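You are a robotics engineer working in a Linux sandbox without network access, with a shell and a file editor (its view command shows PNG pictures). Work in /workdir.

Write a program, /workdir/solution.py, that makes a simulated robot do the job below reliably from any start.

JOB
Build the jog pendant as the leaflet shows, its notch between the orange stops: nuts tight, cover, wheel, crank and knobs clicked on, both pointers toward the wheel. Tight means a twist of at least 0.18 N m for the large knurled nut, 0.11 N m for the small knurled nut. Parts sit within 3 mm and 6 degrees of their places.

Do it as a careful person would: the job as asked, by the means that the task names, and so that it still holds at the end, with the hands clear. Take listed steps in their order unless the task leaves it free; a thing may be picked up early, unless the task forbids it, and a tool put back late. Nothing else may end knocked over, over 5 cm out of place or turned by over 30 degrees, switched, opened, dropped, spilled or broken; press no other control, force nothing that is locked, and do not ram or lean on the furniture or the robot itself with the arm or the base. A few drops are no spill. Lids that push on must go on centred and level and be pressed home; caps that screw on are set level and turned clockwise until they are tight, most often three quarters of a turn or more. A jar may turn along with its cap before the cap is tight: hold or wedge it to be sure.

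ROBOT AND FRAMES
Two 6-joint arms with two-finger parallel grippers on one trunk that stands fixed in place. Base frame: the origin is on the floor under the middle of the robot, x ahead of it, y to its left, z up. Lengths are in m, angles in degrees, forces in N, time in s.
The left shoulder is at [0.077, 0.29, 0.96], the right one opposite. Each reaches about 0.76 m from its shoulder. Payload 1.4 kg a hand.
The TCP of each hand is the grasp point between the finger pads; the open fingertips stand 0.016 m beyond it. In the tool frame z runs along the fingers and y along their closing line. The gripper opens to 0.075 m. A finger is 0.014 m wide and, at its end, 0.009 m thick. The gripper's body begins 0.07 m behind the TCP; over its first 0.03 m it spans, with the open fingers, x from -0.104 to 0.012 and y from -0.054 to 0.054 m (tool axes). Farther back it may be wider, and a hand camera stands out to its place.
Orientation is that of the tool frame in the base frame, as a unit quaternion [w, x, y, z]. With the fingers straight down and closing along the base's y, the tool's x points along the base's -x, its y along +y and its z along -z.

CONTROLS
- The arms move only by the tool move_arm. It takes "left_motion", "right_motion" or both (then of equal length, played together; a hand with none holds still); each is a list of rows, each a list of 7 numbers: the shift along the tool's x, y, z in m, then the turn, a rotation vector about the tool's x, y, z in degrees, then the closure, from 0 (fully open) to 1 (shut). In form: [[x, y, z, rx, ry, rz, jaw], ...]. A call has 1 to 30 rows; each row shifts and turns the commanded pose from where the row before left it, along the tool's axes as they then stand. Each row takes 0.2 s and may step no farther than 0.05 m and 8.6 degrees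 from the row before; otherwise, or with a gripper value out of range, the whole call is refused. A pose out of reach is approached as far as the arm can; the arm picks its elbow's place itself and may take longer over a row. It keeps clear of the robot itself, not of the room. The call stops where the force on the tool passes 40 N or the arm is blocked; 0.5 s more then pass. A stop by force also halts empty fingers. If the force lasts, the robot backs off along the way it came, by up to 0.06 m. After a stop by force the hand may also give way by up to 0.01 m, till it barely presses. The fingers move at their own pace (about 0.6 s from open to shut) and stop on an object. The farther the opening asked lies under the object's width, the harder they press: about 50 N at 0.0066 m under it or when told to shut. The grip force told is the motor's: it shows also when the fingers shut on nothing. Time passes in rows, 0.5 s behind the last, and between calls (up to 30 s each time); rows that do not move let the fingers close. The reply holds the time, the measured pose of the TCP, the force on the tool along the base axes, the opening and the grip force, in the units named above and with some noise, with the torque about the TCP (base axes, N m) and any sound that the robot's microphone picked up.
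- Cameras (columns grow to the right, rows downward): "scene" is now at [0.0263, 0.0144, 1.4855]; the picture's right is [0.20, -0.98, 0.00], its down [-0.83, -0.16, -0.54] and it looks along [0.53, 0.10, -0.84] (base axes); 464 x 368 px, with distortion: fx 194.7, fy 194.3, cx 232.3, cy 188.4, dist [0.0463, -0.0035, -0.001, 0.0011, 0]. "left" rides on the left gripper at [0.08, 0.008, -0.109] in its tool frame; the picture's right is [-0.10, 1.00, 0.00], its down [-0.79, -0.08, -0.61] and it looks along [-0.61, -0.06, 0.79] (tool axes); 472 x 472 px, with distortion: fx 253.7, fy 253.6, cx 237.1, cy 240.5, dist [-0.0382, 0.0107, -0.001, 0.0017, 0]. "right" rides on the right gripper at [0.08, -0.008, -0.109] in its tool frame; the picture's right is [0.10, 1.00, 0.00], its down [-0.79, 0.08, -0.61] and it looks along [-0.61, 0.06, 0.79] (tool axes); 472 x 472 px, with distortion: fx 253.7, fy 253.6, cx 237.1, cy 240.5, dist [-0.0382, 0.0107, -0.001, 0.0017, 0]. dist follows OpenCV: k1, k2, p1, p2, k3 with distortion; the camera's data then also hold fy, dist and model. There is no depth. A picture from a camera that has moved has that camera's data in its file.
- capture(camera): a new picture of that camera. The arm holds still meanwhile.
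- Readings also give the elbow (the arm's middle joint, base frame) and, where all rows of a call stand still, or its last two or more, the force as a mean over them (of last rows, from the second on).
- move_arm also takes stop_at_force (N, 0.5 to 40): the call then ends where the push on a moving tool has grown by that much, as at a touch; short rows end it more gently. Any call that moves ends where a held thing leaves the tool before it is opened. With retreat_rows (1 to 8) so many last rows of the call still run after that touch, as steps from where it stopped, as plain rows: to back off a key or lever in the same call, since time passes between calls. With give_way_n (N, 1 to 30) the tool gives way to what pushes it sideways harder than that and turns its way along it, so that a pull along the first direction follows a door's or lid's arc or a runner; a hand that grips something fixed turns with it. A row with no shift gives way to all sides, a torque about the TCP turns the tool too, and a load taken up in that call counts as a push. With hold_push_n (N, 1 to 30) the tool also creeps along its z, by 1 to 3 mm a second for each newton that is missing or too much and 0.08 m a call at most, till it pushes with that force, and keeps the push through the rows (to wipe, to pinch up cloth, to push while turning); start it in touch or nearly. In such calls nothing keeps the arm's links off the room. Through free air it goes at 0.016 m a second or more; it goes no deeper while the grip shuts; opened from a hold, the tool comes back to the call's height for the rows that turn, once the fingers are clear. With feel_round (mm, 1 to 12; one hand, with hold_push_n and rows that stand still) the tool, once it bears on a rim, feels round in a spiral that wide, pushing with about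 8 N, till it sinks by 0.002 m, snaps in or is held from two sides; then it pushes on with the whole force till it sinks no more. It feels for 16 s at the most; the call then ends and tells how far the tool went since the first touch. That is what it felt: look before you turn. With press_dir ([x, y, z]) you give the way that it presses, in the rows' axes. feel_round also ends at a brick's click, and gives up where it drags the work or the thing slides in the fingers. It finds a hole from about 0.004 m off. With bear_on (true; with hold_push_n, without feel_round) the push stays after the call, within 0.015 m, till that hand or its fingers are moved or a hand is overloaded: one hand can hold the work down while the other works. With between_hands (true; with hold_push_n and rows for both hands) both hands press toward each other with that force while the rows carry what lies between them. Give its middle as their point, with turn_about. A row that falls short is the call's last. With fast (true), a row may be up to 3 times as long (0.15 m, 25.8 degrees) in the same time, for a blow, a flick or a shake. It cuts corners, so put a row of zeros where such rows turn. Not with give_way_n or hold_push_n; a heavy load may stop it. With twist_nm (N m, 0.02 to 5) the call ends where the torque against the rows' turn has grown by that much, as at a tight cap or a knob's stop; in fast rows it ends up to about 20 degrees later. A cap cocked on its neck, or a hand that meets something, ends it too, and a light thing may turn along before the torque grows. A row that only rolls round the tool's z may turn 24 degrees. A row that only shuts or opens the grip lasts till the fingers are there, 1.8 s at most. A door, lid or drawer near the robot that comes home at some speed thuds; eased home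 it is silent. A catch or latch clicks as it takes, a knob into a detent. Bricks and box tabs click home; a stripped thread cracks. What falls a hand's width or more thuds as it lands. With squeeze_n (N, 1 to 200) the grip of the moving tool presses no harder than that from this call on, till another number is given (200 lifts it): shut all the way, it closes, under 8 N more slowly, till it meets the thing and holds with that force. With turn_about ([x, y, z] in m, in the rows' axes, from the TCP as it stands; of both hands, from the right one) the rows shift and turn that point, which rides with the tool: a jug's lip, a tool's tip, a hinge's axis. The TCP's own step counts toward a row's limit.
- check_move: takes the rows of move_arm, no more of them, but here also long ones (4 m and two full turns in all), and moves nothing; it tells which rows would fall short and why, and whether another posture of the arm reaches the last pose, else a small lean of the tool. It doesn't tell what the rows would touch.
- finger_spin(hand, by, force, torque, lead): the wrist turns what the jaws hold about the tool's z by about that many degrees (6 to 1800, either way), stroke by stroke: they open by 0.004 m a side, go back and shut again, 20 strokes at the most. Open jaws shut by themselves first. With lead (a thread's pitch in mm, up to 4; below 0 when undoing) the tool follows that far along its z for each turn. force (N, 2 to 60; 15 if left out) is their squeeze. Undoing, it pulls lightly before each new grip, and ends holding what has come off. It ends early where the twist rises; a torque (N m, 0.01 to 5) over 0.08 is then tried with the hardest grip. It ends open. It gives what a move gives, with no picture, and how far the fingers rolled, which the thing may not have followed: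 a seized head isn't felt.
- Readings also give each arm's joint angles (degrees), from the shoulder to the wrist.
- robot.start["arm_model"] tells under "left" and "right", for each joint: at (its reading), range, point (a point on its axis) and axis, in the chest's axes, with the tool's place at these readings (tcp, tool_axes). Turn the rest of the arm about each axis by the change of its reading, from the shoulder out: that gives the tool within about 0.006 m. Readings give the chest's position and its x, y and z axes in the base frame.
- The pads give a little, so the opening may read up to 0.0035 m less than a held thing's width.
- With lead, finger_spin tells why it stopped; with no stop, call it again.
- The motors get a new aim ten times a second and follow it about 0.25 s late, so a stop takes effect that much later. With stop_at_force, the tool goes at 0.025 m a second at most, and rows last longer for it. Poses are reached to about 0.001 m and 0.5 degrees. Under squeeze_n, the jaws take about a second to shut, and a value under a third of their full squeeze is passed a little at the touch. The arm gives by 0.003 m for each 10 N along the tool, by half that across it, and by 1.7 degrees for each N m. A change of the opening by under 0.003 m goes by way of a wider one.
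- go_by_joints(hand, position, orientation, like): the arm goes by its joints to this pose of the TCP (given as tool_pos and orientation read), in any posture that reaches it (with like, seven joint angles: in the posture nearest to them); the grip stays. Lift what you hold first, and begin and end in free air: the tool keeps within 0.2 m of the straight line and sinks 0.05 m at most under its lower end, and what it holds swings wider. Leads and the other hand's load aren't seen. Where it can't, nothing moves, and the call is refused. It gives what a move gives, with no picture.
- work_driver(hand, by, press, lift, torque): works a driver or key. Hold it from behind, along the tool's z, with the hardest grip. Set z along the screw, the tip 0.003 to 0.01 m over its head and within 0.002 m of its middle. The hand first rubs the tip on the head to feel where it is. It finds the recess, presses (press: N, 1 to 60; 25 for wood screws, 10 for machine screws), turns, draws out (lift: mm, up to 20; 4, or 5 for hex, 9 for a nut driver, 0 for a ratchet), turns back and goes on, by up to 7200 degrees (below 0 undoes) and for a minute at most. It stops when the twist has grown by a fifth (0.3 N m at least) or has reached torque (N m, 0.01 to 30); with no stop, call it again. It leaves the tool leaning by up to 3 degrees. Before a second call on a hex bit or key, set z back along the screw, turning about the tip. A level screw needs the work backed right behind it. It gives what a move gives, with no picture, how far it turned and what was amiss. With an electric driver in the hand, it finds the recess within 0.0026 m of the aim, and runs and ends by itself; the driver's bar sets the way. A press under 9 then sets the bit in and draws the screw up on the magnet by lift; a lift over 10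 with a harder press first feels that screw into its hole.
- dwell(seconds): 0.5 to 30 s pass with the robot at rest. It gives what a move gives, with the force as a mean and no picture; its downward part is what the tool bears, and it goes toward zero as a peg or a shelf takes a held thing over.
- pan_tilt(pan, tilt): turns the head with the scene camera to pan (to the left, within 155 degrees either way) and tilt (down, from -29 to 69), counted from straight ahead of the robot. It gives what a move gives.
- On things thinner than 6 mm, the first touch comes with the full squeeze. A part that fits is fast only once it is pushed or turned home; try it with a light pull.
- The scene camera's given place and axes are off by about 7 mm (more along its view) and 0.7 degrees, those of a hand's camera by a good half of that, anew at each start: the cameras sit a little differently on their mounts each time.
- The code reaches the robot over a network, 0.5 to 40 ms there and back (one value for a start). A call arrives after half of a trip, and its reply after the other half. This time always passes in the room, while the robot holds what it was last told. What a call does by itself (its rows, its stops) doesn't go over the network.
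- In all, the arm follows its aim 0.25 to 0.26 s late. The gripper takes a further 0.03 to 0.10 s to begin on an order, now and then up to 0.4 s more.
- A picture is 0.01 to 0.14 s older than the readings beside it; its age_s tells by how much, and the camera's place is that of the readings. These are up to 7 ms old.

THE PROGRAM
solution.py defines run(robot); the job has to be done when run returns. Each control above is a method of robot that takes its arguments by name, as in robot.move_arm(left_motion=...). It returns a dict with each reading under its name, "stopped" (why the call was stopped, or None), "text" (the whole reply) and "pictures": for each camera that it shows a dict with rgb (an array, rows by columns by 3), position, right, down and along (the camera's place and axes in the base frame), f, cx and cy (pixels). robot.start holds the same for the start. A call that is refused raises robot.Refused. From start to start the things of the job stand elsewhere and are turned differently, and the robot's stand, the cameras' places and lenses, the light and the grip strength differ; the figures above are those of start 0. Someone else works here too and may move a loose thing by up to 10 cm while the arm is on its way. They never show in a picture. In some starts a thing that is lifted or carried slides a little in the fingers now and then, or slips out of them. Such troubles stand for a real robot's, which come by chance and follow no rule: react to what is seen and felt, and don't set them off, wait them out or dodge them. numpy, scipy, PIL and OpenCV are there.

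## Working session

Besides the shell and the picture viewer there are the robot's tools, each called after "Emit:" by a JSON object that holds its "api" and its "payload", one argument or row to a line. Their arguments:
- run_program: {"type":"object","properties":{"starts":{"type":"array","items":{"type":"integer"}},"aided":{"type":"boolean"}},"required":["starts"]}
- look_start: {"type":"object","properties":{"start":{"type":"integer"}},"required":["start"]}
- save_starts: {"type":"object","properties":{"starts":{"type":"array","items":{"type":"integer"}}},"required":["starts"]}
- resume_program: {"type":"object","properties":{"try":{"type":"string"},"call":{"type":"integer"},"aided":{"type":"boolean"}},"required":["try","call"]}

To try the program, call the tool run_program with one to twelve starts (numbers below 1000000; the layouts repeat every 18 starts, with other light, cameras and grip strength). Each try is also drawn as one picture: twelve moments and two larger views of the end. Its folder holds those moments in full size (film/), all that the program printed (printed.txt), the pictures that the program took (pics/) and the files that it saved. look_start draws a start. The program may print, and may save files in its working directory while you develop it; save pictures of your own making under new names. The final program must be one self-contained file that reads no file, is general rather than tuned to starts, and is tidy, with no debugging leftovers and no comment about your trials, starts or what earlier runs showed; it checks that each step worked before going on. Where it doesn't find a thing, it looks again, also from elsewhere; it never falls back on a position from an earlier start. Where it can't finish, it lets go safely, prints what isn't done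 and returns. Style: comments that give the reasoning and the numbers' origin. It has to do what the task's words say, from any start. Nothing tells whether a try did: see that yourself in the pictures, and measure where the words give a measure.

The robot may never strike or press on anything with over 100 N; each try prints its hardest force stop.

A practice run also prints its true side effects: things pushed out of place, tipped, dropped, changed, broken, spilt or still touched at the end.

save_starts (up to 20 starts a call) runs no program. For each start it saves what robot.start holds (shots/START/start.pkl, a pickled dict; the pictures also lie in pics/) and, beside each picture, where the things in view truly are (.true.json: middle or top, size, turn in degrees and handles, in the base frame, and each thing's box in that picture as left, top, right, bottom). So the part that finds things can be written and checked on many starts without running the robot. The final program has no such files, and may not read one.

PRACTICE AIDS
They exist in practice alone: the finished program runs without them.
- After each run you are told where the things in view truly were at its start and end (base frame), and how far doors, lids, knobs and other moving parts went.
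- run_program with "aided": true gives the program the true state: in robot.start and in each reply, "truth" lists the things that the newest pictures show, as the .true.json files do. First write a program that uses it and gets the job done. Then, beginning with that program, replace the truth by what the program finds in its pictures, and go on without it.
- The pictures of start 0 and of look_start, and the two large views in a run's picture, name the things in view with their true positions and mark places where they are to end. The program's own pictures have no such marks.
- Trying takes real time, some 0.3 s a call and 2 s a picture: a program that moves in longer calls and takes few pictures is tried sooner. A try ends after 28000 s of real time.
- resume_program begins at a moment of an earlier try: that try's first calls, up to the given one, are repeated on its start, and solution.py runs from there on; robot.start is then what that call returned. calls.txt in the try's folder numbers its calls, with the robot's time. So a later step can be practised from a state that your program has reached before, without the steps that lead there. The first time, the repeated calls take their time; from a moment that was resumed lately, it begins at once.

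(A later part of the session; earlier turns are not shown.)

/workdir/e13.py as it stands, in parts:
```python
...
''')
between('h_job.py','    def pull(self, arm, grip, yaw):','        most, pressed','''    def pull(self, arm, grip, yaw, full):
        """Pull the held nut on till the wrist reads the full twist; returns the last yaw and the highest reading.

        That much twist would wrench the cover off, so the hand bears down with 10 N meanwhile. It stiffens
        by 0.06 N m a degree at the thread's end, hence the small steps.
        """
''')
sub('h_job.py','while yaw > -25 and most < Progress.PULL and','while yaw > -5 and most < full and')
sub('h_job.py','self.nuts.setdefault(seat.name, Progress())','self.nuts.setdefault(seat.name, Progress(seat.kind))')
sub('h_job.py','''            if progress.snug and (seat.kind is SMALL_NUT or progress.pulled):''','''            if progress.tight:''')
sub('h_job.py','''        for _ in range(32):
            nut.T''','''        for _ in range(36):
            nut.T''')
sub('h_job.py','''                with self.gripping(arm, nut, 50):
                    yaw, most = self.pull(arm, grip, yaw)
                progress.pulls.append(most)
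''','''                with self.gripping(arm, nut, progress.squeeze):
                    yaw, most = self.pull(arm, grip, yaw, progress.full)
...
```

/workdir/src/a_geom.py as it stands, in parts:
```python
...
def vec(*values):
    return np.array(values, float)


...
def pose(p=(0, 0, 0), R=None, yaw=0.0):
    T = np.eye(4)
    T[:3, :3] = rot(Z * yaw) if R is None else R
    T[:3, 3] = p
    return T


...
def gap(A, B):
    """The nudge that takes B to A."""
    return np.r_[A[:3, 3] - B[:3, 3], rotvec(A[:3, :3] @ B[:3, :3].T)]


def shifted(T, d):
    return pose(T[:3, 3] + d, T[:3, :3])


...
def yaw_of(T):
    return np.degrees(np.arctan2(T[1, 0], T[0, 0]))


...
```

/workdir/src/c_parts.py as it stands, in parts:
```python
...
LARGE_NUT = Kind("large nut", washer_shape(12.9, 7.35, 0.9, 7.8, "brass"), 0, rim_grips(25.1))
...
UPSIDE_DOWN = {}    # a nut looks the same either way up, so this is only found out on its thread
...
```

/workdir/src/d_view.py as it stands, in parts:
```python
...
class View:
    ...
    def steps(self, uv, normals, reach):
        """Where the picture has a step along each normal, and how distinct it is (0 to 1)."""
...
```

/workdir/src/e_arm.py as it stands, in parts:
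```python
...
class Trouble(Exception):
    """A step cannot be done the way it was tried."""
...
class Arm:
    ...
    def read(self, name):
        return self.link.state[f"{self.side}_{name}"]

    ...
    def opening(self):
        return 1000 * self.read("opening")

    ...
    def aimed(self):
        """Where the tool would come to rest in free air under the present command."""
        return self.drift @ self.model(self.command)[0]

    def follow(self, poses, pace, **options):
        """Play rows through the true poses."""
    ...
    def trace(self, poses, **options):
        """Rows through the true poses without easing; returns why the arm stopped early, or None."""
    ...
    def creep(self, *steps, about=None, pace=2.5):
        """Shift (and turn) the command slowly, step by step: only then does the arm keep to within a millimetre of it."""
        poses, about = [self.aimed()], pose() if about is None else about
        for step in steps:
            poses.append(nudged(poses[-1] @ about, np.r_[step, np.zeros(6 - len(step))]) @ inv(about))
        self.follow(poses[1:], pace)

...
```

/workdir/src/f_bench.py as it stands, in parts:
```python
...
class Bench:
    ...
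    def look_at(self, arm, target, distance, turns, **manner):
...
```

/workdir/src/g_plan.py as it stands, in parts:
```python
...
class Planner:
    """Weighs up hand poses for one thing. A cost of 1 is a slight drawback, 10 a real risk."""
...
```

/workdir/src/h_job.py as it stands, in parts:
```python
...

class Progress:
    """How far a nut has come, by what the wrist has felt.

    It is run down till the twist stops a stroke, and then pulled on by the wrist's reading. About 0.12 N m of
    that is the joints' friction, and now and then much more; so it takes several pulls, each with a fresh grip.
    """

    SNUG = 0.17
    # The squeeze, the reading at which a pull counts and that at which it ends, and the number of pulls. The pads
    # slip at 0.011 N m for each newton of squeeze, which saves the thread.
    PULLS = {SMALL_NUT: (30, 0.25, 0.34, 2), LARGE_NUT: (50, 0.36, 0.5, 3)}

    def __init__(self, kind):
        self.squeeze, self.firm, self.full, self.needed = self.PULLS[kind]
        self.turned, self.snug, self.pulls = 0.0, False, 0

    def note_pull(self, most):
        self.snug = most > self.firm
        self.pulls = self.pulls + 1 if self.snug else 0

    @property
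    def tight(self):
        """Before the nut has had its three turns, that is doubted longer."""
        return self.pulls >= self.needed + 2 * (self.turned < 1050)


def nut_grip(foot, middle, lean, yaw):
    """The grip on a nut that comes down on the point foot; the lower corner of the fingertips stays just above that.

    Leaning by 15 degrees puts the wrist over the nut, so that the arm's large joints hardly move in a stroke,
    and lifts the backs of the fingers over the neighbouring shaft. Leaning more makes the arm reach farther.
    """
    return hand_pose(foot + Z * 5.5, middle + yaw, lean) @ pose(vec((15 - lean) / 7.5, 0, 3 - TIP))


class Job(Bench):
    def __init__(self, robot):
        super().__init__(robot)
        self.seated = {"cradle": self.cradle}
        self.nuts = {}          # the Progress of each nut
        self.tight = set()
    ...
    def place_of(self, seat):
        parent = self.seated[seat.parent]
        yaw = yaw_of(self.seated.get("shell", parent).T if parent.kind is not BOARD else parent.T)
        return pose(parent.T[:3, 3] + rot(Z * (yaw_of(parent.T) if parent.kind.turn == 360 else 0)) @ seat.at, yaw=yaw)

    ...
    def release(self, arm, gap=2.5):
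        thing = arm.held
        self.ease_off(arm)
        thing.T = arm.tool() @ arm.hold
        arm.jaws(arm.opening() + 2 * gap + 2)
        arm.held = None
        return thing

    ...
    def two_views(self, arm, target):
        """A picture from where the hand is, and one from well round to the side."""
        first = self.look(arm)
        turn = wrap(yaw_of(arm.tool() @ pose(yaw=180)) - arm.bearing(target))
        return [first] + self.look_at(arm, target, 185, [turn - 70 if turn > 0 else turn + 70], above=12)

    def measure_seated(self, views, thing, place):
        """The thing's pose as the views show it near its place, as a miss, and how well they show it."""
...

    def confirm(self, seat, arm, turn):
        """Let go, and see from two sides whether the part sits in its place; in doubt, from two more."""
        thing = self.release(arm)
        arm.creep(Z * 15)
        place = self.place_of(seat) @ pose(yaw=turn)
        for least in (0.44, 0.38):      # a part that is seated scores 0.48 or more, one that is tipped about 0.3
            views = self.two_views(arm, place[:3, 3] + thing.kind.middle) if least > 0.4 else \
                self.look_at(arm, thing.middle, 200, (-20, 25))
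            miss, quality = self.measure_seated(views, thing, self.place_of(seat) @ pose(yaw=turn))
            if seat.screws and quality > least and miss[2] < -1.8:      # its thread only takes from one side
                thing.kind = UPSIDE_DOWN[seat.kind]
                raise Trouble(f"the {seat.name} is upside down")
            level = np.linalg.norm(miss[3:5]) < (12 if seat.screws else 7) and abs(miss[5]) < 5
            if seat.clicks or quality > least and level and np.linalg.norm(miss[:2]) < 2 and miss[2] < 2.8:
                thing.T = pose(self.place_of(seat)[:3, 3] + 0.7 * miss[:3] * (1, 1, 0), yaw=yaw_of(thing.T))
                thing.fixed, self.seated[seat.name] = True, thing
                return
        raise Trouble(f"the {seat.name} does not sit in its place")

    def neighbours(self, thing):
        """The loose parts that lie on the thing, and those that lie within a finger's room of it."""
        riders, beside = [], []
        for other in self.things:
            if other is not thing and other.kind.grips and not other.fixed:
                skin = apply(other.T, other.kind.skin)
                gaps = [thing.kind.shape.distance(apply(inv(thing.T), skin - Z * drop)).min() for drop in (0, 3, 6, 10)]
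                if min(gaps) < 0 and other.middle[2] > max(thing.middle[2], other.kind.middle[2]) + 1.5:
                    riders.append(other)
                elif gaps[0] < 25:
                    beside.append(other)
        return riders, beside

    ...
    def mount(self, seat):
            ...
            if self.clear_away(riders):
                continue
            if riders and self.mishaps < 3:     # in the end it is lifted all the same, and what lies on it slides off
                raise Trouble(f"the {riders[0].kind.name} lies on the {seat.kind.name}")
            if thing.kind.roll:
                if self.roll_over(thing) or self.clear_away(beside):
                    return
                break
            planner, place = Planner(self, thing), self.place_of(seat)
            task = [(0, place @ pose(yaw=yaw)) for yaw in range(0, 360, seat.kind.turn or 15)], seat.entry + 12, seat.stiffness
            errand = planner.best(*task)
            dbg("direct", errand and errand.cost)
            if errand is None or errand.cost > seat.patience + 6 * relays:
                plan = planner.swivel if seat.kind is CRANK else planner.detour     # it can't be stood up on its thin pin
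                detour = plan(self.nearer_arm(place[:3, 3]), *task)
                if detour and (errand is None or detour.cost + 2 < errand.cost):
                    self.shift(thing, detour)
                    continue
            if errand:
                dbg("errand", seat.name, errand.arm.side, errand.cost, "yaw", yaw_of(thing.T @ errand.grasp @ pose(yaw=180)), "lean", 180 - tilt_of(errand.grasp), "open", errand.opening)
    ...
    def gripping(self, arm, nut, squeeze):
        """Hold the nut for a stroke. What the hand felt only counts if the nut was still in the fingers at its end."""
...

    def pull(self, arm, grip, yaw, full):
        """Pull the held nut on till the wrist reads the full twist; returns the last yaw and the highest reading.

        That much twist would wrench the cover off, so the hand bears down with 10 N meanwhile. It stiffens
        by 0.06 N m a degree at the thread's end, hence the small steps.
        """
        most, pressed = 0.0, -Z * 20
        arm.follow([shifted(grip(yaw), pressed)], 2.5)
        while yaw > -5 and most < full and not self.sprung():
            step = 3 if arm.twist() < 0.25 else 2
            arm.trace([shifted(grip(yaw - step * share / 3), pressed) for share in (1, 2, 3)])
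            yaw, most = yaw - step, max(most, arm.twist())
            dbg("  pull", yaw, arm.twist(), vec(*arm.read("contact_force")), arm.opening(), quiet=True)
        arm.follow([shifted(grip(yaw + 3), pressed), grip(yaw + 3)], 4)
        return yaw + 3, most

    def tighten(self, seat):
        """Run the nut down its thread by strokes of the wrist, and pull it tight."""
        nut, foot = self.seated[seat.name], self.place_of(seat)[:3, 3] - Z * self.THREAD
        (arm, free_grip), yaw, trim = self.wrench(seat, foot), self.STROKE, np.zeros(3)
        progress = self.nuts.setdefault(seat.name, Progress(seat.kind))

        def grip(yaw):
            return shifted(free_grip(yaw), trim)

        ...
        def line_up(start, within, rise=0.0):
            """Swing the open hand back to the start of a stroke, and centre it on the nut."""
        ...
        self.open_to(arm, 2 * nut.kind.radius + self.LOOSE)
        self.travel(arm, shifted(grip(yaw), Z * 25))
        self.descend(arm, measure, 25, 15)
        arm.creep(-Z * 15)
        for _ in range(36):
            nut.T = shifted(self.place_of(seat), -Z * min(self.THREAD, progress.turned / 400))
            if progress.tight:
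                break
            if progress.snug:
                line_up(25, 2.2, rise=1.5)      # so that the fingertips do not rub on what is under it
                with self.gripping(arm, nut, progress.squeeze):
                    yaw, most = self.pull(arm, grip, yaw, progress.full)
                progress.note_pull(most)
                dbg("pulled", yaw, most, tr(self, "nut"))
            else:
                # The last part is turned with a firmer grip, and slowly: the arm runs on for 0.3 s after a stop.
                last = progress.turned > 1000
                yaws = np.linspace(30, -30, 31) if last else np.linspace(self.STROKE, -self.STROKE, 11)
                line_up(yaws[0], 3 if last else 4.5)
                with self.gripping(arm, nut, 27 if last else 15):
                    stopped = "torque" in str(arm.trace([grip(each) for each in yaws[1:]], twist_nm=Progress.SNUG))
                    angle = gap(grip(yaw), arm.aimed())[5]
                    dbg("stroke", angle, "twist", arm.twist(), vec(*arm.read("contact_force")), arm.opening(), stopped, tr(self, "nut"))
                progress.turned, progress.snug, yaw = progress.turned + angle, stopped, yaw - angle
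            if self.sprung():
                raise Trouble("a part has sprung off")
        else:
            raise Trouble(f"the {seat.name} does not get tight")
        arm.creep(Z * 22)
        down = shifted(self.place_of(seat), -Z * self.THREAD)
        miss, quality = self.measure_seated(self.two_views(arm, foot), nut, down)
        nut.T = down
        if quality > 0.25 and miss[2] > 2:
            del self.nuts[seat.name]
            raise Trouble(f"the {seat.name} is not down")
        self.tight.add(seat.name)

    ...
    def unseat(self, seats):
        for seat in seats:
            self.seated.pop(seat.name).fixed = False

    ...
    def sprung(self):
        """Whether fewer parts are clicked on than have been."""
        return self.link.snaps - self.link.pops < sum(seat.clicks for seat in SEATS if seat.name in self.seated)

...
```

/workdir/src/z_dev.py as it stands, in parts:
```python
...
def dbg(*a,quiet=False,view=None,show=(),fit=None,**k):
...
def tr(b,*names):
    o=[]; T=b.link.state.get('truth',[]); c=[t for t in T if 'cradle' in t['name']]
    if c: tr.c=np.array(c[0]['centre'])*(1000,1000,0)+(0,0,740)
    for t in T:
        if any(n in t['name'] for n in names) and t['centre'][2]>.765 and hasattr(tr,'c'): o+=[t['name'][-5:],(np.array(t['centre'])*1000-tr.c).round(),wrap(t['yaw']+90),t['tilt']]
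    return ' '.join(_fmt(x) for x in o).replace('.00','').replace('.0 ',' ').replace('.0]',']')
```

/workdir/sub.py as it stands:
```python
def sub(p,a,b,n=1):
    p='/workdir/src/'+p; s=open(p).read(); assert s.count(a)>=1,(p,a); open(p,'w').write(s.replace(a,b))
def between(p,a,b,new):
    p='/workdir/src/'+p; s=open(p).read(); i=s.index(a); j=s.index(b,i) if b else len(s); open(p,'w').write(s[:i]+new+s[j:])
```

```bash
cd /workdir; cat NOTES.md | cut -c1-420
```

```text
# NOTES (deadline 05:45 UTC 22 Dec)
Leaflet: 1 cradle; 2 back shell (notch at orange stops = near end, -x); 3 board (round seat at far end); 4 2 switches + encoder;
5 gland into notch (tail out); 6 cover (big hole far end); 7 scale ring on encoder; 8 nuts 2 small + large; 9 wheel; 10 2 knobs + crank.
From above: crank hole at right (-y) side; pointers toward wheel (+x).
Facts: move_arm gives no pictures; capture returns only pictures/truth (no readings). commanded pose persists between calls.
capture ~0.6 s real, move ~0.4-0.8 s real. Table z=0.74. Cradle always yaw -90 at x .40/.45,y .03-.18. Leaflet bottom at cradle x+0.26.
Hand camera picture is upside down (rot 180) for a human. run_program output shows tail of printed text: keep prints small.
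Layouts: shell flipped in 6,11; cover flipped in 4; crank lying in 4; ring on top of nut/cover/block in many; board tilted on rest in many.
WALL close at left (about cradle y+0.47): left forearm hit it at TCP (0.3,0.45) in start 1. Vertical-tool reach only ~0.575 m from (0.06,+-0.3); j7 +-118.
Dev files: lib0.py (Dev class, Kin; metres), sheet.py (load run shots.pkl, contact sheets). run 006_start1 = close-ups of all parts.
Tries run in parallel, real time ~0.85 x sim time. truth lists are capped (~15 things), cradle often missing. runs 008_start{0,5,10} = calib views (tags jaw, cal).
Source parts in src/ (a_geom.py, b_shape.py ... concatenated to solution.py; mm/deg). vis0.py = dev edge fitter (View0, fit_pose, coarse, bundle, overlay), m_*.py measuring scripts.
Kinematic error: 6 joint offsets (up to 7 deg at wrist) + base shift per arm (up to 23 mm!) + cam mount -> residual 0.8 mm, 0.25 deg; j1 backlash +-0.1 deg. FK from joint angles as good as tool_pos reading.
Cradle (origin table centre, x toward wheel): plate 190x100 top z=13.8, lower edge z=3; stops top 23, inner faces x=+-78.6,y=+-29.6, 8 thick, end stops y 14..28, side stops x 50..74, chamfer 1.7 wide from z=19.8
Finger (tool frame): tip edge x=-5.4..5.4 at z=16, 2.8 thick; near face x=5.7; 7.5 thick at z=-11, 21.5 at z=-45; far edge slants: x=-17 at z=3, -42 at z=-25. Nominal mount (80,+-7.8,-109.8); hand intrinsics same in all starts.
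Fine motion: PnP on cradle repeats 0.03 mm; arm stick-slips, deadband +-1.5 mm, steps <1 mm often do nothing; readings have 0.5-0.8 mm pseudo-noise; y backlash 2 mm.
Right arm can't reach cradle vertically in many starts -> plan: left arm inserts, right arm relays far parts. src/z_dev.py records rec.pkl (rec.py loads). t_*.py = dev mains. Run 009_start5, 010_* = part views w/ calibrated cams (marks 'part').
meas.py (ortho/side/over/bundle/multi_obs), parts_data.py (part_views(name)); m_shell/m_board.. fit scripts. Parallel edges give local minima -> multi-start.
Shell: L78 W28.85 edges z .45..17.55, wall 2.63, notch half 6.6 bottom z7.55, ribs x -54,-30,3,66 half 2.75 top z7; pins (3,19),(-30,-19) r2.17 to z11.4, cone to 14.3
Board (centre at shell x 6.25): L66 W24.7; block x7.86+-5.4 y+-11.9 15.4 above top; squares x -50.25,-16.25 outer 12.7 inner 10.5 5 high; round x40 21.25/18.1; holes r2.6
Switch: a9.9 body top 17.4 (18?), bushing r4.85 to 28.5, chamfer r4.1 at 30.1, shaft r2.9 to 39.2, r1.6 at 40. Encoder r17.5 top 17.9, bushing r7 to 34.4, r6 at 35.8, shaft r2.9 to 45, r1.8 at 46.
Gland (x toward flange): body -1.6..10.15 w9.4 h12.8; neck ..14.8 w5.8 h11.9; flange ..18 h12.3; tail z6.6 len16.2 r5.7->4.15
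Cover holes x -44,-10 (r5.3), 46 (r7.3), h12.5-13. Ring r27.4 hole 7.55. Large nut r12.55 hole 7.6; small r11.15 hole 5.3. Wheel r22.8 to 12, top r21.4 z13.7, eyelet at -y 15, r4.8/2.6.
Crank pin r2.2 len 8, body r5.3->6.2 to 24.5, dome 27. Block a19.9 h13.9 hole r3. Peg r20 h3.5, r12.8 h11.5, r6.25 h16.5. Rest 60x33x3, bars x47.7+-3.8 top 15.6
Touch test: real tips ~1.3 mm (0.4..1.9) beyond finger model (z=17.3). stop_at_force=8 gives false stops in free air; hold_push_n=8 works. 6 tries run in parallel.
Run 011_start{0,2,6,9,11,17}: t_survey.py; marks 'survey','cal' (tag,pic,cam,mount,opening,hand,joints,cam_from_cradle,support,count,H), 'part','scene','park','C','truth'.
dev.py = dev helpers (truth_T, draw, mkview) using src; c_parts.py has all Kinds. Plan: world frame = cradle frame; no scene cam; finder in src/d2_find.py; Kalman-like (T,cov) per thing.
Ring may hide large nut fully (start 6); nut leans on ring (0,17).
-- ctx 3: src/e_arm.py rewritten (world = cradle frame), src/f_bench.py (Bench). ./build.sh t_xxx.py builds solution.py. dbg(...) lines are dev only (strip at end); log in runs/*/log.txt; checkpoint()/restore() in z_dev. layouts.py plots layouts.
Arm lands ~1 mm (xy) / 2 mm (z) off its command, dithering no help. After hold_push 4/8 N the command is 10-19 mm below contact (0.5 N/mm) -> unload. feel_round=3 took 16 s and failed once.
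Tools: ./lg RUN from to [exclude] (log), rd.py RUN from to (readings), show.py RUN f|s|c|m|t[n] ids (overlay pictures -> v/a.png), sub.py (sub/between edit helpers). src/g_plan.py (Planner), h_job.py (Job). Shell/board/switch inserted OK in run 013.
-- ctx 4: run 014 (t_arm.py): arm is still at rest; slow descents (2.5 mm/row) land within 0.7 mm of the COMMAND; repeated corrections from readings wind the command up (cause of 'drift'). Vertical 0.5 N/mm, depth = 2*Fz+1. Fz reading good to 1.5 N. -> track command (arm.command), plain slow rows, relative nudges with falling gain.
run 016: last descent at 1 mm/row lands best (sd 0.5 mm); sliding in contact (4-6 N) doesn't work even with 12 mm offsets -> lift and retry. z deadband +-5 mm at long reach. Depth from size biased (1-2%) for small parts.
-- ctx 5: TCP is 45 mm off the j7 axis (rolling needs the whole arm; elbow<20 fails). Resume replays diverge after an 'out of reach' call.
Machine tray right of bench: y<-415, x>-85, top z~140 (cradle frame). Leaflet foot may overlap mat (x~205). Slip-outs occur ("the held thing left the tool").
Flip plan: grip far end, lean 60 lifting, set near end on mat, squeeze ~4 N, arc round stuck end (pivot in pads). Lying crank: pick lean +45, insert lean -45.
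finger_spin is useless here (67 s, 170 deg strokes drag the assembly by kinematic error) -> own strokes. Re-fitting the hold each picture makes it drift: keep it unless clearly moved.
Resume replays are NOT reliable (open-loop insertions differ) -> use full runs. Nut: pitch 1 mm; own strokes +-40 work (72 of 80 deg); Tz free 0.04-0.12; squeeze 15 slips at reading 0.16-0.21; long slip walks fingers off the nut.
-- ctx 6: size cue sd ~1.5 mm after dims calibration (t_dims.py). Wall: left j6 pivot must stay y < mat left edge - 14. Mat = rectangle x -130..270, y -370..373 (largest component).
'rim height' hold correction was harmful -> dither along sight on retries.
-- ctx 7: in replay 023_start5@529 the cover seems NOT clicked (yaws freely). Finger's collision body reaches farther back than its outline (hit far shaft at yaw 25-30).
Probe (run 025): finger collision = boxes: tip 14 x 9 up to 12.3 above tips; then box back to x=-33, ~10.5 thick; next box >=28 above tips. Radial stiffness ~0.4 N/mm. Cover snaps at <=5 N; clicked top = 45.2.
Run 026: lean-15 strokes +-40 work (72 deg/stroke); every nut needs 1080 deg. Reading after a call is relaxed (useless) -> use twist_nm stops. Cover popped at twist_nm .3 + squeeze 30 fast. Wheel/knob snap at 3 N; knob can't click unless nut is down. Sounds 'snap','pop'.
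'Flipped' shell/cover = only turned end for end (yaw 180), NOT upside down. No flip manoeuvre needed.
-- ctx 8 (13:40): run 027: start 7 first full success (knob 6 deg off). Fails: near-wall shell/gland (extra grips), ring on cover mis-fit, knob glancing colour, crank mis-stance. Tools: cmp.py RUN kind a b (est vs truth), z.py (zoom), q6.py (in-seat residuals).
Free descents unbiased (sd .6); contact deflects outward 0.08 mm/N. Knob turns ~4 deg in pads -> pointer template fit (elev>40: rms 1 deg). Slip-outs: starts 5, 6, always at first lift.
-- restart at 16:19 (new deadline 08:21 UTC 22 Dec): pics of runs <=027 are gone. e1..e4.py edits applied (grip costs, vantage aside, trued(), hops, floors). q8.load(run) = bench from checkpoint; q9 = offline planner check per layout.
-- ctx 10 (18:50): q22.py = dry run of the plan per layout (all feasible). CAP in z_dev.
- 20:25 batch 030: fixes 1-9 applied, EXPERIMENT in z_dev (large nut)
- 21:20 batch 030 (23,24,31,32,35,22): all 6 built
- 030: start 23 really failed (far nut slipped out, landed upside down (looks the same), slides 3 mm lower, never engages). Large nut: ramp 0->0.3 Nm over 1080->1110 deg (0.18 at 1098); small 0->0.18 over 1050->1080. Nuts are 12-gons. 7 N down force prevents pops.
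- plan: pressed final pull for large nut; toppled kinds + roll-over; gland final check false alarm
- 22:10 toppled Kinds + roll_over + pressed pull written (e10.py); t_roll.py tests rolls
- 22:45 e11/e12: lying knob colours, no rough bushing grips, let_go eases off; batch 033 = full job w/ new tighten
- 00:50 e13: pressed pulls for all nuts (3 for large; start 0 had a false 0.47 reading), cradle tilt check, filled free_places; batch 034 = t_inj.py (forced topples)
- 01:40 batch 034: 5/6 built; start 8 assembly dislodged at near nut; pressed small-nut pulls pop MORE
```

```bash
cd /workdir; cp -r src src_034; cat > e16.py <<'E'
from sub import *
between('h_job.py','class Progress:','def nut_grip(','''class Progress:
    """How far a nut has come, by what the wrist has felt.

    It is run down till the twist stops a stroke. The joints' friction can feign that, so the nut then has to prove
    it with a fresh grip: a small one by stopping a second stroke, the large one by standing three hard pulls.
    """

    def __init__(self, kind):
        self.large = kind is LARGE_NUT
        self.turned, self.snug, self.proofs = 0.0, False, 0

    def stroke(self):
        """The squeeze for the next stroke, and the twist that is to end it.

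        The pads slip at 0.011 N m for each newton of squeeze. At about 0.26 N m a small nut wrenches the cover off,
        so one that is snug already is held too lightly for that.
        """
        return (19, 0.14) if self.snug else (27 if self.ending else 15, 0.17)

    def note_stroke(self, angle, stopped):
        if stopped:
            self.proofs += not self.large
        elif not self.snug:         # in the light grip the pads may have slipped first
            self.proofs = 0
        self.turned, self.snug = self.turned + angle, stopped

    def note_pull(self, most):
        """A reading of 0.36 N m leaves the 0.18 N m that are asked even if friction is at its worst."""
        self.snug = most > 0.36
        self.proofs = self.proofs + 1 if self.snug else 0

    @property
    def ending(self):
        return self.snug or self.turned > 1000

    @property
    def tight(self):
        """The thread is three turns long; before the nut has had these, more proof is asked."""
        return self.proofs >= 2 + self.large + 2 * (self.turned < 1050)


''')
between('h_job.py','    def pull(self, arm, grip, yaw, full):','    def tighten(','''    def pull(self, arm, grip, yaw):
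        """Pull the held nut on till the wrist reads 0.48 N m; returns the last yaw and the highest reading.

        That much twist would wrench the cover off, so the hand bears down with 10 N meanwhile. It stiffens
        by up to 0.1 N m a degree at the thread's end, hence the small steps.
        """
        most, pressed = 0.0, -Z * 20
        arm.follow([shifted(grip(yaw), pressed)], 2.5)
        while yaw > -5 and most < 0.48 and not self.sprung():
            step = 2.5 if arm.twist() < 0.22 else 1.5
            arm.trace([shifted(grip(yaw - step * share / 3), pressed) for share in (1, 2, 3)])
            yaw, most = yaw - step, max(most, arm.twist())
            dbg("  pull", yaw, arm.twist(), vec(*arm.read("contact_force")), arm.opening(), quiet=True)
        arm.follow([shifted(grip(yaw + 3), pressed), grip(yaw + 3)], 4)
        return yaw + 3, most

''')
between('h_job.py','            if progress.snug:\n                line_up(25','            if self.sprung():\n                raise Trouble("a part has sprung off")','''            if progress.snug and progress.large:
                line_up(25, 2.2, rise=1.5)      # so that the fingertips do not rub on the ring
                with self.gripping(arm, nut, 50):
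                    yaw, most = self.pull(arm, grip, yaw)
                progress.note_pull(most)
                dbg("pulled", yaw, most, tr(self, "nut"))
            else:
                # The last part is turned slowly: the arm runs on for 0.3 s after a stop.
                yaws = np.linspace(30, -30, 31) if progress.ending else np.linspace(self.STROKE, -self.STROKE, 11)
                squeeze, twist = progress.stroke()
                line_up(yaws[0], 3 if progress.ending else 4.5)
                with self.gripping(arm, nut, squeeze):
                    stopped = "torque" in str(arm.trace([grip(each) for each in yaws[1:]], twist_nm=twist))
                    angle = gap(grip(yaw), arm.aimed())[5]
                    dbg("stroke", squeeze, angle, "twist", arm.twist(), vec(*arm.read("contact_force")), arm.opening(), stopped, tr(self, "nut"))
                progress.note_stroke(angle, stopped)
                yaw -= angle
''')
sub('h_job.py','''        else:
            raise Trouble(f"the {seat.name} does not get tight")
''','''        else:
            if not progress.proofs:     # it has not caught its thread, and has to be put on anew
                del self.nuts[seat.name]
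                self.unseat([seat])
            raise Trouble(f"the {seat.name} does not get tight")
''')
between('h_job.py','    def confirm(self','    def neighbours(','''    def accept(self, seat, thing, miss):
        """Count the thing as fitted, if it misses its seat by no more than a picture may err; tells whether it does."""
        if seat.screws:     # a nut's glints hide its tilt and make it seem up to 2 mm higher
            sits = np.linalg.norm(miss[:2]) < 2.4 and miss[2] < 3.3
        else:
            sits = np.linalg.norm(miss[:2]) < 2 and miss[2] < 2.8 and np.linalg.norm(miss[3:5]) < 7 and abs(miss[5]) < 5
        if sits or seat.clicks:
            thing.T = pose(self.place_of(seat)[:3, 3] + 0.7 * miss[:3] * (1, 1, 0), yaw=yaw_of(thing.T))
            thing.fixed, self.seated[seat.name] = True, thing
        return thing.fixed

    def confirm(self, seat, arm, turn):
        """Let go, and see from two sides whether the part sits in its place; in doubt, from two more."""
        thing = self.release(arm)
        arm.creep(Z * 15)
        place = self.place_of(seat) @ pose(yaw=turn)
        for least in (0.44, 0.38):      # a part that is seated scores 0.48 or more, one that is tipped about 0.3
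            views = self.two_views(arm, place[:3, 3] + thing.kind.middle) if least > 0.4 else \\
                self.look_at(arm, thing.middle, 200, (-20, 25))
            miss, quality = self.measure_seated(views, thing, self.place_of(seat) @ pose(yaw=turn))
            if seat.screws and quality > least and miss[2] < -1.8:      # its thread only takes from one side
                thing.kind = UPSIDE_DOWN[seat.kind]
                raise Trouble(f"the {seat.name} is upside down")
            if (seat.clicks or quality > least) and self.accept(seat, thing, miss):
                return
        raise Trouble(f"the {seat.name} does not sit in its place")

''')
sub('h_job.py','''            planner, place = Planner(self, thing), self.place_of(seat)
''','''            planner, place = Planner(self, thing), self.place_of(seat)
            if seat.screws and self.accept(seat, thing, gap(thing.T, place)):
                return      # once on its thread, a nut would lift the whole pendant
''')
E
python3 e16.py; cat q41.py | sed -n 14,20p; cat smoke.py; cat t_job.py; head -c 1500 runs/034_start12/calls.txt; sed -n 1,60p src/a_geom.py
```

```text
        if k.get('squeeze_n')==15 and j not in tot and j in last: tot[j]=0
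        if k.get('twist_nm') and r['stopped'] and j in tot: out[j].append('S%d'%tot[j])
        if 'pop' in str(r.get('heard')) and j in tot: out[j].append('POP')
        if k.get('squeeze_n') in(30,50): pulling,most,cnt=True,0,0
        if pulling: most=max(most,r[s+'_wrist_torque'][2]); cnt+=1
        if pulling and k.get('squeeze_n')==200: pulling=False; out[j].append('%d(%.2f/%d)'%(tot.get(j,0),most,cnt-4))
    print(run,' | '.join(' '.join(out[j]) for j in out))
# kinematic smoke test: no pictures
from q8 import *
np.set_printoptions(precision=1,suppress=True,linewidth=200)
def stub(j,pop_at=None):
    n=[0]
    def call(name,**k):
        n[0]+=1; r=dict(stopped=None,text='')
        for a in j.arms:
            if f'{a.side}_motion' in k:
                q=np.zeros(7); q[a.JOINTS]=a.command; j.link.state[f'{a.side}_joint angles']=list(q)
                j.link.state[f'{a.side}_opening']=(a.span or 24)/1000
                for row in k[f'{a.side}_motion']:
                    lim=3 if k.get('fast') else 1
                    assert np.linalg.norm(row[:3])<=0.05*lim and np.linalg.norm(row[3:6])<=8.6*lim,row
                if 'twist_nm' in k and j.nuts['large nut'].turned>1060: r['stopped']='torque'; a.command=a.command*0.1+0.9*a.before
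                a.before=a.command; j.link.state[f'{a.side}_wrist_torque']=[0,0,0.4]
                q[a.JOINTS]=a.command; j.link.state[f'{a.side}_joint angles']=list(q)
        return r
    j.link.call=call; j.look=lambda a:True; j.two_views=lambda *a:[1]; j.measure_seated=lambda *a:(np.zeros(6),0.5)
    return n
if __name__=='__main__':
    j,R=load('029_start4','large nut on'); n=stub(j)
    import dev
    g=Job.tighten.__globals__; g['tr']=lambda *a:''; tr=lambda *a:''
    j.tighten(SEATS[10]); print(n,j.tight,j.nuts['large nut'].__dict__); raise SystemExit
    j.link.pops+=1
    try: j.mend()
    except Trouble as e: print(e,n)
_run=run
def run(robot): dev_run(robot,_run)
1 2.2 s move_arm
2 4.1 s move_arm
3 4.1 s capture
4 7.5 s move_arm
5 8.2 s move_arm
6 8.2 s capture
7 9.4 s move_arm
8 9.4 s capture
9 11.2 s move_arm
10 11.2 s capture
11 13.5 s move_arm
12 13.5 s capture
13 15.5 s move_arm
14 15.5 s capture
15 18.2 s move_arm
16 18.2 s capture
17 22.0 s move_arm
18 22.0 s capture
19 25.6 s move_arm
20 25.6 s capture
21 29.4 s move_arm
22 29.4 s capture
23 32.9 s move_arm
24 32.9 s capture
25 35.1 s move_arm
26 35.1 s capture
27 38.0 s move_arm
28 38.0 s capture
29 41.9 s move_arm
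30 41.9 s capture
31 44.4 s move_arm
32 44.4 s capture
33 47.0 s move_arm
34 47.0 s capture
35 50.1 s move_arm
36 53.5 s move_arm
37 54.2 s move_arm
38 54.2 s capture
39 55.4 s move_arm
40 55.4 s capture
41 57.3 s move_arm
42 57.3 s capture
43 59.4 s move_arm
44 59.4 s capture
45 60.0 s capture
46 61.9 s move_arm
47 61.9 s capture
48 65.0 s move_arm
49 65.0 s capture
50 68.9 s move_arm
51 68.9 s capture
52 71.8 s move_arm
53 71.8 s capture
54 75.8 s move_arm
55 75.8 s capture
56 78.7 s move_arm
57 78.7 s capture
58 81.2 s move_arm
59 82.7 s move_arm
60 82.7 s capture
61 85.0 s move_arm
62 85.0 s capture
63 88.4 s move_arm
64 88.4 s capture
65 91.5 s move_arm
66 91.5 s capture
67 94.5 s move_arm
68 94.6 s capture
69 127.7 s move_arm
70 127.7 s capture
71 131.8 s move_arm
72 131.8 s capture
73 134.5 s move_arm
74 134.5 s capture
75 138.6 s move_arm
76 140.9 s move_arm
77 143.9 s move_arm
78 143.9 s capture
79 148.2 s move_arm
80 148.2 s capture
81 150.6 s move_arm
82import contextlib
import copy
import dataclasses
import functools
import itertools

import cv2
import numpy as np
from scipy.optimize import least_squares
from scipy.spatial import ConvexHull, cKDTree
from scipy.spatial.transform import Rotation
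from scipy.special import ndtr

cv2.setNumThreads(1)

# ---------------------------------------------------------------------------
# Poses. Lengths are in mm and angles in degrees; a pose is a 4 x 4 matrix.
# ---------------------------------------------------------------------------

X, Y, Z = np.eye(3)


def vec(*values):
    return np.array(values, float)


def grid(xs, ys, zs):
    return np.array(list(itertools.product(xs, ys, zs)), float)


def unit(v):
    return v / np.linalg.norm(v, axis=-1, keepdims=True)


def cross(a, b):
    return a[..., [1, 2, 0]] * b[..., [2, 0, 1]] - a[..., [2, 0, 1]] * b[..., [1, 2, 0]]


def rot(rotvec):
    return cv2.Rodrigues(np.radians(np.asarray(rotvec, float)))[0]


def rotvec(R):
    if np.trace(R) < -0.9:      # near half a turn, where the short formula loses the axis
        return Rotation.from_matrix(R).as_rotvec(degrees=True)
    axis = vec(R[2, 1] - R[1, 2], R[0, 2] - R[2, 0], R[1, 0] - R[0, 1])
    sine = np.linalg.norm(axis) + 1e-15
    return axis / sine * np.degrees(np.arctan2(sine, np.trace(R) - 1))


def pose(p=(0, 0, 0), R=None, yaw=0.0):
    T = np.eye(4)
    T[:3, :3] = rot(Z * yaw) if R is None else R
    T[:3, 3] = p
    return T


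def inv(T):
    return pose(-T[:3, :3].T @ T[:3, 3], T[:3, :3].T)
```

```bash
cd /workdir; cat src/g_plan.py; sed -n 150,285p src/c_parts.py
```

```text
# ---------------------------------------------------------------------------
# Choosing the arm and the grasp that take a thing from where it is to where it should go.
# ---------------------------------------------------------------------------

@dataclasses.dataclass
class Errand:
    """An arm, its tool's pose in the thing's frame, the width gripped, the opening to come with, and the goal."""

    cost: float
    arm: Arm
    grasp: np.ndarray
    width: float
    opening: float
    rough: bool = False
    goal: np.ndarray = None


def lowest_tip(tool, opening=0.0):
    return apply(tool, [(x, side * (opening / 2 + 9), TIP) for x in (-7, 7) for side in (-1, 1)])[:, 2].min()


def grasps(thing, lean):
    """The grasps with this lean against the thing's own upright: (cost, tool pose in its frame, width)."""
    for tips, width, yaws, cost in thing.kind.grips:
        for yaw in yaws:
            grasp = hand_pose(vec(*tips) + 4 * Z, yaw, lean) @ pose(Z * (4 - TIP))      # about the pads' lower end
            if abs(lean) < 60:
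                grasp = shifted(grasp, Z * max(0.0, tips[2] - lowest_tip(grasp)))
            options, height = [(cost, grasp, width)], thing.kind.height
            slope = np.arcsin(np.clip((thing.T @ grasp)[2, 1], -1, 1))
            # A wide thing that leans on its side is taken by two opposite edges, with the hand more nearly upright.
            for roll in slope * vec(0, 0.5, 0.8) if width > 55 and 0.15 < abs(slope) < 1 else ():
                depth = (width * abs(np.sin(roll)) - height * np.cos(roll)) / 2 + 6
                rolled = pose((*tips[:2], height / 2), grasp[:3, :3] @ rot(X * np.degrees(roll))) @ pose(Z * (depth - TIP))
                options.append((cost + ROUGH + 4 * abs(roll), rolled, width * np.cos(roll) + height * abs(np.sin(roll))))
            # A rod that lies on its side may be taken askew: it turns into line as the fingers shut.
            for askew in (-25, 25) if thing.kind is CRANK and tilt_of(thing.T) > 45 else ():
                options.append((ROUGH, pose(tips, rot(thing.T[2, :3] * askew)) @ shifted(grasp, -vec(*tips)), width + 8))
            for price, tool, span in options:
                under = 0.3 - lowest_tip(thing.T @ tool, span + 8)
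                if under < 3.5 and (thing.T @ tool)[2, 2] < -0.5:
                    yield price, shifted(tool, thing.T[2, :3] * max(0.0, under)), span


def tipped(kind, grasp, width, roll=0):
    """How a thing is set down at the origin from this grasp, rolled over by that much toward -x or, if round, any way.

    It is left tipped as far as the hand needs, to fall the rest by itself.
    """
    closing = unit(grasp[:3, 1] * (1, 1, 0))
    R = swing(grasp[:3, 1], closing)
    lean = np.degrees(np.arctan2(*-(R @ grasp[:3, :3])[2, ::2]))
    final = np.clip(lean + roll * (closing[1] if kind.turn else -1), -30, 50)
    T = on_mat(kind, turned(kind, pose(), rotvec(rot(closing * (lean - final)) @ R)))
    return shifted(T, Z * max(0.0, 0.3 - apply(T @ grasp, finger_points(round(width + 8)))[:, 2].min()))


class Planner:
    """Weighs up hand poses for one thing. A cost of 1 is a slight drawback, 10 a real risk."""

    def __init__(self, bench, thing):
        self.bench, self.thing, self.known = bench, thing, {}

    def room_for(self, tool, width, gaps):
        """The opening that leaves the most room on both sides of the fingers, and that room."""
        def room(gap):
            points = apply(tool, hand_points(width + 2 * gap))
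            return min(self.bench.clearance(points, self.thing), points[:len(UNDERSIDE), 2].min() + 6)
        shut = room(0) + 1
        return max((min(gap, room(gap), shut), min(width + 2 * gap, FULL_OPENING)) for gap in gaps)

    def effort(self, arm, tool, width, gaps, rise):
        """The cost of working at this pose and of rising from it, with the best opening; None if it can't be."""
        key = (arm.side, width, gaps, *np.round(tool[:3] * (20, 20, 20, 1)).ravel())
            self.known[key] = None
            q = arm.solve(tool, margin=4.0) if abs(wrap(yaw_of(tool @ pose(yaw=180)) - arm.bearing(tool[:3, 3]))) < 135 else None
            if q is not None and arm.solve(shifted(tool, Z * rise), margin=1.0) is not None:
                room, opening = self.room_for(tool, width, gaps)
                overshoot = self.bench.overshoot(tool, opening)
                if room > 0 and overshoot < 10:
                    cost = (q[5] / 100) ** 4 + (q[5] / 150) ** 2 + ((q[4] - 90) / 35) ** 2 + (max(0, 56 - q[2]) / 8) ** 2
                    cost += (max(0, max(gaps) - room) / 2.5) ** 2 + (max(0, overshoot + 5) / 5) ** 2
                    self.known[key] = cost + self.bench.misgivings(arm, tool), opening

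    def best(self, goals, rise, stiffness, rough=False, roll=0):
        """The cheapest errand to one of the (cost, pose) goals, cheapest first. Leaning by stiffness degrees costs 1.

        A rough errand only has to leave the thing on the mat, rolled over by that much.
        """
        kind, best = self.thing.kind, None
        upright = tilt_of(self.thing.T) < 45
        leans = (-30, -20, 30, 40, 45, 50, 54, 58) if roll else [*range(-30, 51, 10), 35, 45]
        for lean in sorted(leans if upright else range(-130, 131, 10), key=abs):
            base, picks = (lean / stiffness) ** 2 if upright else abs(lean) / 30, []
            if best and base >= best.cost:
                break
            for arm, (extra, grasp, width) in itertools.product(self.bench.arms, grasps(self.thing, lean)):
                effort = (rough and not roll or extra < ROUGH) and self.effort(arm, self.thing.T @ grasp, width, (3, 4.5, 7), 40)
                if effort:
                    picks.append(Errand(base + extra + effort[0], arm, grasp, width, effort[1], extra >= ROUGH))
            for pick in sorted(picks, key=lambda pick: pick.cost)[:12]:
                tip = tipped(kind, pick.grasp, pick.width, roll) if rough and kind is not CRANK else pose()
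                short = abs(tilt_of(tip) - roll)
                pick.cost += (short / (4 + kind.slack / 4)) ** 2
                for cost, goal in goals if short < kind.slack else ():
                    if best and pick.cost + cost >= best.cost:
                        break
                    effort = self.effort(pick.arm, goal @ tip @ pick.grasp, pick.width, (2.5,), rise)
                    if effort and (not best or pick.cost + cost + effort[0] < best.cost):
                        best = dataclasses.replace(pick, cost=pick.cost + cost + effort[0], goal=goal @ tip)
        return best

    def onward(self, arm, goals):
        """The cheapest errand to one of the goals for the arm that already holds the thing."""
        grasp, width, errands = inv(arm.hold), arm.width, []
        for cost, goal in goals:
            goal = goal @ tipped(self.thing.kind, grasp, width)
            effort = self.effort(arm, goal @ grasp, width, (4,), 30)
            if effort:
                errands.append(Errand(cost + effort[0], arm, grasp, width, effort[1], goal=goal))
            if len(errands) > 20:
                break
        return min(errands, key=lambda errand: errand.cost, default=None)

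    def free_places(self, fitter):
        """Places on the mat from which the arm called fitter can take the thing upright, as (cost, pose), best first."""
        kind, spots, goals = self.thing.kind, self.bench.mat, []
        on_mat_map = cKDTree(spots)
        far = np.linalg.norm(spots - fitter.shoulder[:2], axis=1)
        costs = np.maximum(0, np.maximum(far - 490, 290 - far)) / 15 + np.linalg.norm(spots - self.thing.T[:2, 3], axis=1) / 200
        costs += np.maximum(0, np.abs(spots[:, 1]) - 280) / 40      # the hand is hemmed in at the bench's sides
        others = cKDTree(np.vstack([apply(other.T, other.kind.skin)[:, :2]
                                    for other in self.bench.things if other is not self.thing]))
        inside = np.array([self.bench.clearance(np.array([[*spot, z] for z in (2, 8)]), self.thing) < 1 for spot in spots])
        for yaw in range(0, 360, 15 if kind.radius > 50 else 30):
            corners = apply(pose(yaw=yaw), kind.shape.corners)
            outline = spots[:, None] + np.vstack([halo_of(corners, 0, 30)[:, :2] * share
                                                  for share in ((1, 0.75, 0.5, 0.25) if kind.radius > 20 else (1, 0.5))])
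            free = (others.query(outline)[0].min(axis=1) > (6 if kind.radius > 50 else 14)) & ~inside
            free &= (on_mat_map.query(outline)[0].max(axis=1) < 11) & (costs < 6)
            for k in sorted(np.flatnonzero(free), key=costs.__getitem__)[:12]:
                twist = max(0, abs(wrap(yaw - fitter.bearing(np.r_[spots[k], 0]))) - 95) / 5 + abs(wrap(yaw)) / 180
                goals.append((costs[k] + twist * (kind.turn == 360 and not kind.roll), pose(np.r_[spots[k], 0], yaw=yaw)))
        return sorted(goals, key=lambda goal: goal[0])

    def aside(self, fitter):
        return self.best(self.free_places(fitter), 30, 20, rough=True)

    def cost_from(self, T, *task):
        """The cost of the best errand with the task's goals, rise and stiffness, were the thing at T."""
        start, self.thing.T = self.thing.T, T
        errand, self.thing.T = self.best(*task), start
        return errand.cost if errand else 40

    def detour(self, fitter, *task):
        """An errand that stands the thing on a free place from which the task is easy."""
        places, options = self.free_places(fitter), []
        while len(options) < 5 and all(onward > 6 for onward, _ in options):
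            errand = self.best(places, 30, 20, rough=True)
            if errand is None:
                break
            options.append((self.cost_from(levelled(self.thing.kind, errand.goal), *task), errand))
            places = [(cost, T) for cost, T in places if np.linalg.norm(gap(T, errand.goal)) > 60]
        return min(options, key=lambda option: option[0] + option[1].cost, default=(0, None))[1]

    def swivel(self, fitter, *task):
        """The like for a thing that is left standing or lying as it is, and only moved and turned."""
        centred, spots = shifted(levelled(self.thing.kind, self.thing.T), -self.thing.middle * (1, 1, 0)), []
        for _, place in self.free_places(fitter):
            if len(spots) < 4 and all(np.linalg.norm(place[:3, 3] - spot) > 50 for spot in spots):
                spots.append(place[:3, 3])
        places = [pose(spot, yaw=yaw) @ centred for spot in spots for yaw in range(0, 360, 30)]
        places = sorted(((self.cost_from(T, *task), T) for T in places), key=lambda place: place[0])
        return self.best([(cost, T) for cost, T in places if cost < 40], 30, 20, rough=True)
    s = knob_body()
    for _ in range(3):      # drawn thrice: it alone tells where the knob points
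        s.loop(POINTER)
    s.paint("blue", (-3.5, 0, 3.5), (-5.5, 5.5), [15.8])
    s.paint("blue", [-5.5], (-2, 2), [15.8])
    s.paint("pale", (-0.5, 1, 2.5), [0], [15.8])
    return s


def crank_shape():
    s = Shape()
    s.cone((0, 0, 0), 7.4, 2.2, rims=(False, False))
    s.cone((0, 0, 7.4), 17.1, 5.3, 6, rims=(True, False))
    s.cone((0, 0, 24.5), 1.8, 6, 4.2)
    s.paint_round("red", (5.5, 12), (5.9, 20), (2.5, 26.9), count=8)
    return s


def rest_shape():
    s = Shape()
    s.box(-60, 60, -33, 33, 0, 3)
    for x in (-47.7, 47.7):
        s.box(x - 3.8, x + 3.8, -33, 33, 3, 15.6)
    s.paint("grey", range(-30, 31, 15), (-27, -9, 9, 27), [3])
    s.paint("grey", (-47.7, 47.7), (-27, -9, 9, 27), [15.6])
    return s


def peg_shape():
    s = Shape()
    for bottom, top, radius in ((0, 3.5, 20), (3.5, 11.5, 12.8), (11.5, 16.3, 6.25)):
        s.cone((0, 0, bottom), top - bottom, radius)
    s.paint_round("grey", (17, 3.5), (10, 11.5), (3, 16.3), count=8)
    return s


def block_shape():
    s = Shape()
    s.box(-19.9, 19.9, -19.9, 19.9, 0.3, 13.8)
    s.circle(vec(0, 0, 13.8), 3)
    s.paint("grey", (-16, -6, 6, 16), (-16, -6, 6, 16), [13.8])
    return s


class Kind:
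    """A kind of thing.

    turn: the smallest turn about z after which it looks the same (0 if round).
    grips: each the place of the fingertips, the width between them, the yaws of the tool that suit, and a cost.
    """

    def __init__(self, name, shape, turn, grips=(), count=1):
        self.name, self.shape, self.turn, self.grips, self.count = name, shape, turn, grips, count
        shape.round = turn == 0
        shape.corners[shape.corners[:, 2] < 1.2, 2] = 0     # below the bevels
        self.height = shape.corners[:, 2].max()
        self.radius = np.linalg.norm(shape.corners[:, :2], axis=1).max()
        self.middle = Z * self.height / 2
        self.envelope = ConvexHull(shape.corners).equations
        self.skin = np.vstack([shape.points[::2], shape.corners[ConvexHull(shape.corners).vertices]])
        self.stances, self.may_lean = [pose()], False
        self.part, self.falls = self, []    # what it is when it stands upright, and what it may be after a fall
        self.roll, self.slack = 0, 2 * self.radius      # see Toppled


class Toppled(Kind):
    """A part that has fallen over by tilt toward x, as a kind of its own that stands on the origin.

    centre: the height on the part's axis that comes to lie over the origin.
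    slack: by how much a roll back toward upright may fall short, so that the part surely goes the rest by itself.
    paints: in the part's own frame. The first is on what is now its top.
    """

    def __init__(self, part, tilt, centre, slack, turn, grips, *paints, body=None):
        shape, self.stance = copy.copy(body or part.shape), pose(R=rot(Y * tilt)) @ pose(-Z * centre)
        self.stance[2, 3] -= apply(self.stance, np.vstack(shape.hulls))[:, 2].min()
        shape.paints = [(colour, grid(*spots)) for colour, *spots in paints]
        super().__init__(f"{part.name} tipped by {tilt} degrees", shape.moved(self.stance), turn, grips)
        self.part, self.roll, self.slack = part, 90 if tilt == 180 else tilt, slack


ACROSS, ALONG, ALL_ROUND = (0, 180), (90, 270), range(0, 360, 15)
ROUGH = 6       # the cost of a grip that only serves to get a thing out of a corner
LENGTHWISE = [(0, 0), (-22, 0.5), (22, 0.5), (-45, ROUGH), (45, ROUGH), (-62, ROUGH + 2), (62, ROUGH + 2)]


def rim_grips(width):
    """A thin round thing is best taken with the fingertips at its very bottom."""
    return [((0, 0, 0.3), width, ALL_ROUND, 0), ((0, 0, 2), width, ALL_ROUND, 3)]


CRADLE = Kind("cradle", cradle_shape(), 360)
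SHELL = Kind("back shell", shell_shape(), 360,
             [((x, 0, 5), 57.7, ACROSS, cost) for x, cost in LENGTHWISE]
             + [((20, y, 8.5), 2.7, ACROSS, ROUGH) for y in (-27.7, 27.7)])    # by one wall
BOARD = Kind("circuit board", board_shape(), 360, [((7.9, 0, 6), 23.8, ACROSS, 0), ((7.9, 0, 9), 10.8, ALONG, 0.5)])
SWITCH = Kind("rotary switch", switch_shape(), 90,
              [((0, 0, 8), 19.8, ACROSS + ALONG, 0), ((0, 0, 20), 9.8, ALL_ROUND, ROUGH)], count=2)
ENCODER = Kind("encoder", encoder_shape(), 0, [((0, 0, 10.5), 35, ALL_ROUND, 0)])
GLAND = Kind("cable gland", gland_shape(), 360,
             [((-2, 0, 6), 18.8, ACROSS, 0), ((-4.2, 0, 1.5), 35.8, ALONG, ROUGH),
              ((-2, 0, 5), 33, (25, 40, 140, 155, 205, 220, 320, 335), ROUGH + 2)])     # askew, by its corners
COVER = Kind("front cover", cover_shape(), 360, [((x, 0, 2), 57.8, ACROSS, cost) for x, cost in LENGTHWISE])
RING = Kind("scale ring", washer_shape(26.95, 7.9, 1.1, 5, "metal"), 0, rim_grips(54.8))
SMALL_NUT = Kind("small nut", washer_shape(11.2, 5.55, 0.2, 7.65, "metal"), 0, rim_grips(22.3), count=2)
LARGE_NUT = Kind("large nut", washer_shape(12.9, 7.35, 0.9, 7.8, "brass"), 0, rim_grips(25.1))
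WHEEL = Kind("hand wheel", wheel_shape(), 360, rim_grips(45.6))
KNOB = Kind("knob", knob_shape(), 360, [((0, 0, 3), 19.8, ALL_ROUND, 0)], count=2)
CRANK = Kind("crank", crank_shape(), 0, [((0, 0, 13), 12, ALL_ROUND, 0)])
REST = Kind("board rest", rest_shape(), 180)
PEG = Kind("ring peg", peg_shape(), 0)
BLOCK = Kind("crank block", block_shape(), 90)
LOOSE_KINDS = [SHELL, BOARD, SWITCH, ENCODER, GLAND, COVER, RING, SMALL_NUT, LARGE_NUT, WHEEL, KNOB, CRANK,
               REST, PEG, BLOCK]
BOARD.may_lean = RING.may_lean = LARGE_NUT.may_lean = True
BOARD.stances.append(pose(Z * 12))
RING.stances.append(pose(Z * 12))
CRANK.stances.append(pose((-13, 0, 4.8), rot(Y * 86.5)))

# The slacks are about half of the angle from which the part still falls back on its foot.
SWITCH.falls = [Toppled(SWITCH, 90, 10, 22, 360, [((0, 0, 3), 19.8, ACROSS, 0)], ("navy", [-9.8], (-6, 0, 6), (3, 9, 15)))]
ENCODER.falls = [Toppled(ENCODER, tilt, 10, 42, 360, [((0, 0, 10), 35, ACROSS, 0)],
                         ("mirrored mat", [-17.8], (-8, 0, 8), (3, 9, 15)))
                 for tilt in (90, 118)]     # on its side, and on its rim and the tip of its shaft
BORE = "hole", (-1, 1), (-1, 1), [0.2]
KNOB.falls = [Toppled(KNOB, 90, 8, 25, 360, [((0, 0, 2.5), 19.8, ACROSS, 0)],
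                      ("metal", [-9.65], (-4, 0, 4), (2, 7, 12)), BORE, ("shade", (-6, 0, 6), (-5, 5), [0.2]),
                      ("shaded blue", (-4, 0, 4), (-4.5, 4.5), [15.8]), body=knob_body()),
              Toppled(KNOB, 180, 8, 25, 0, [((0, 0, 3), 19.8, ALL_ROUND, 0)],
                      ("metal", (-6, 6), (-4, 0, 4), [0.2]), BORE, body=knob_body())]
UPSIDE_DOWN = {}    # a nut looks the same either way up, so this is only found out on its thread
for nut in (SMALL_NUT, LARGE_NUT):
    (metal, _), across = nut.shape.paints[0], nut.grips[0][1]
    nut.falls = [Toppled(nut, 90, 4, 45, 180, [((0, 0, 4), across, ACROSS, 0), ((0, 0, 10), 7.5, ALONG, ROUGH)],
                         (metal, [-nut.radius], (-5, 0, 5), (2.5, 5.5)))]
    UPSIDE_DOWN[nut] = Toppled(nut, 180, 4, 15, 0, nut.grips[:1], (metal, (-7, 7), (-7, 7), [0.2]))
```

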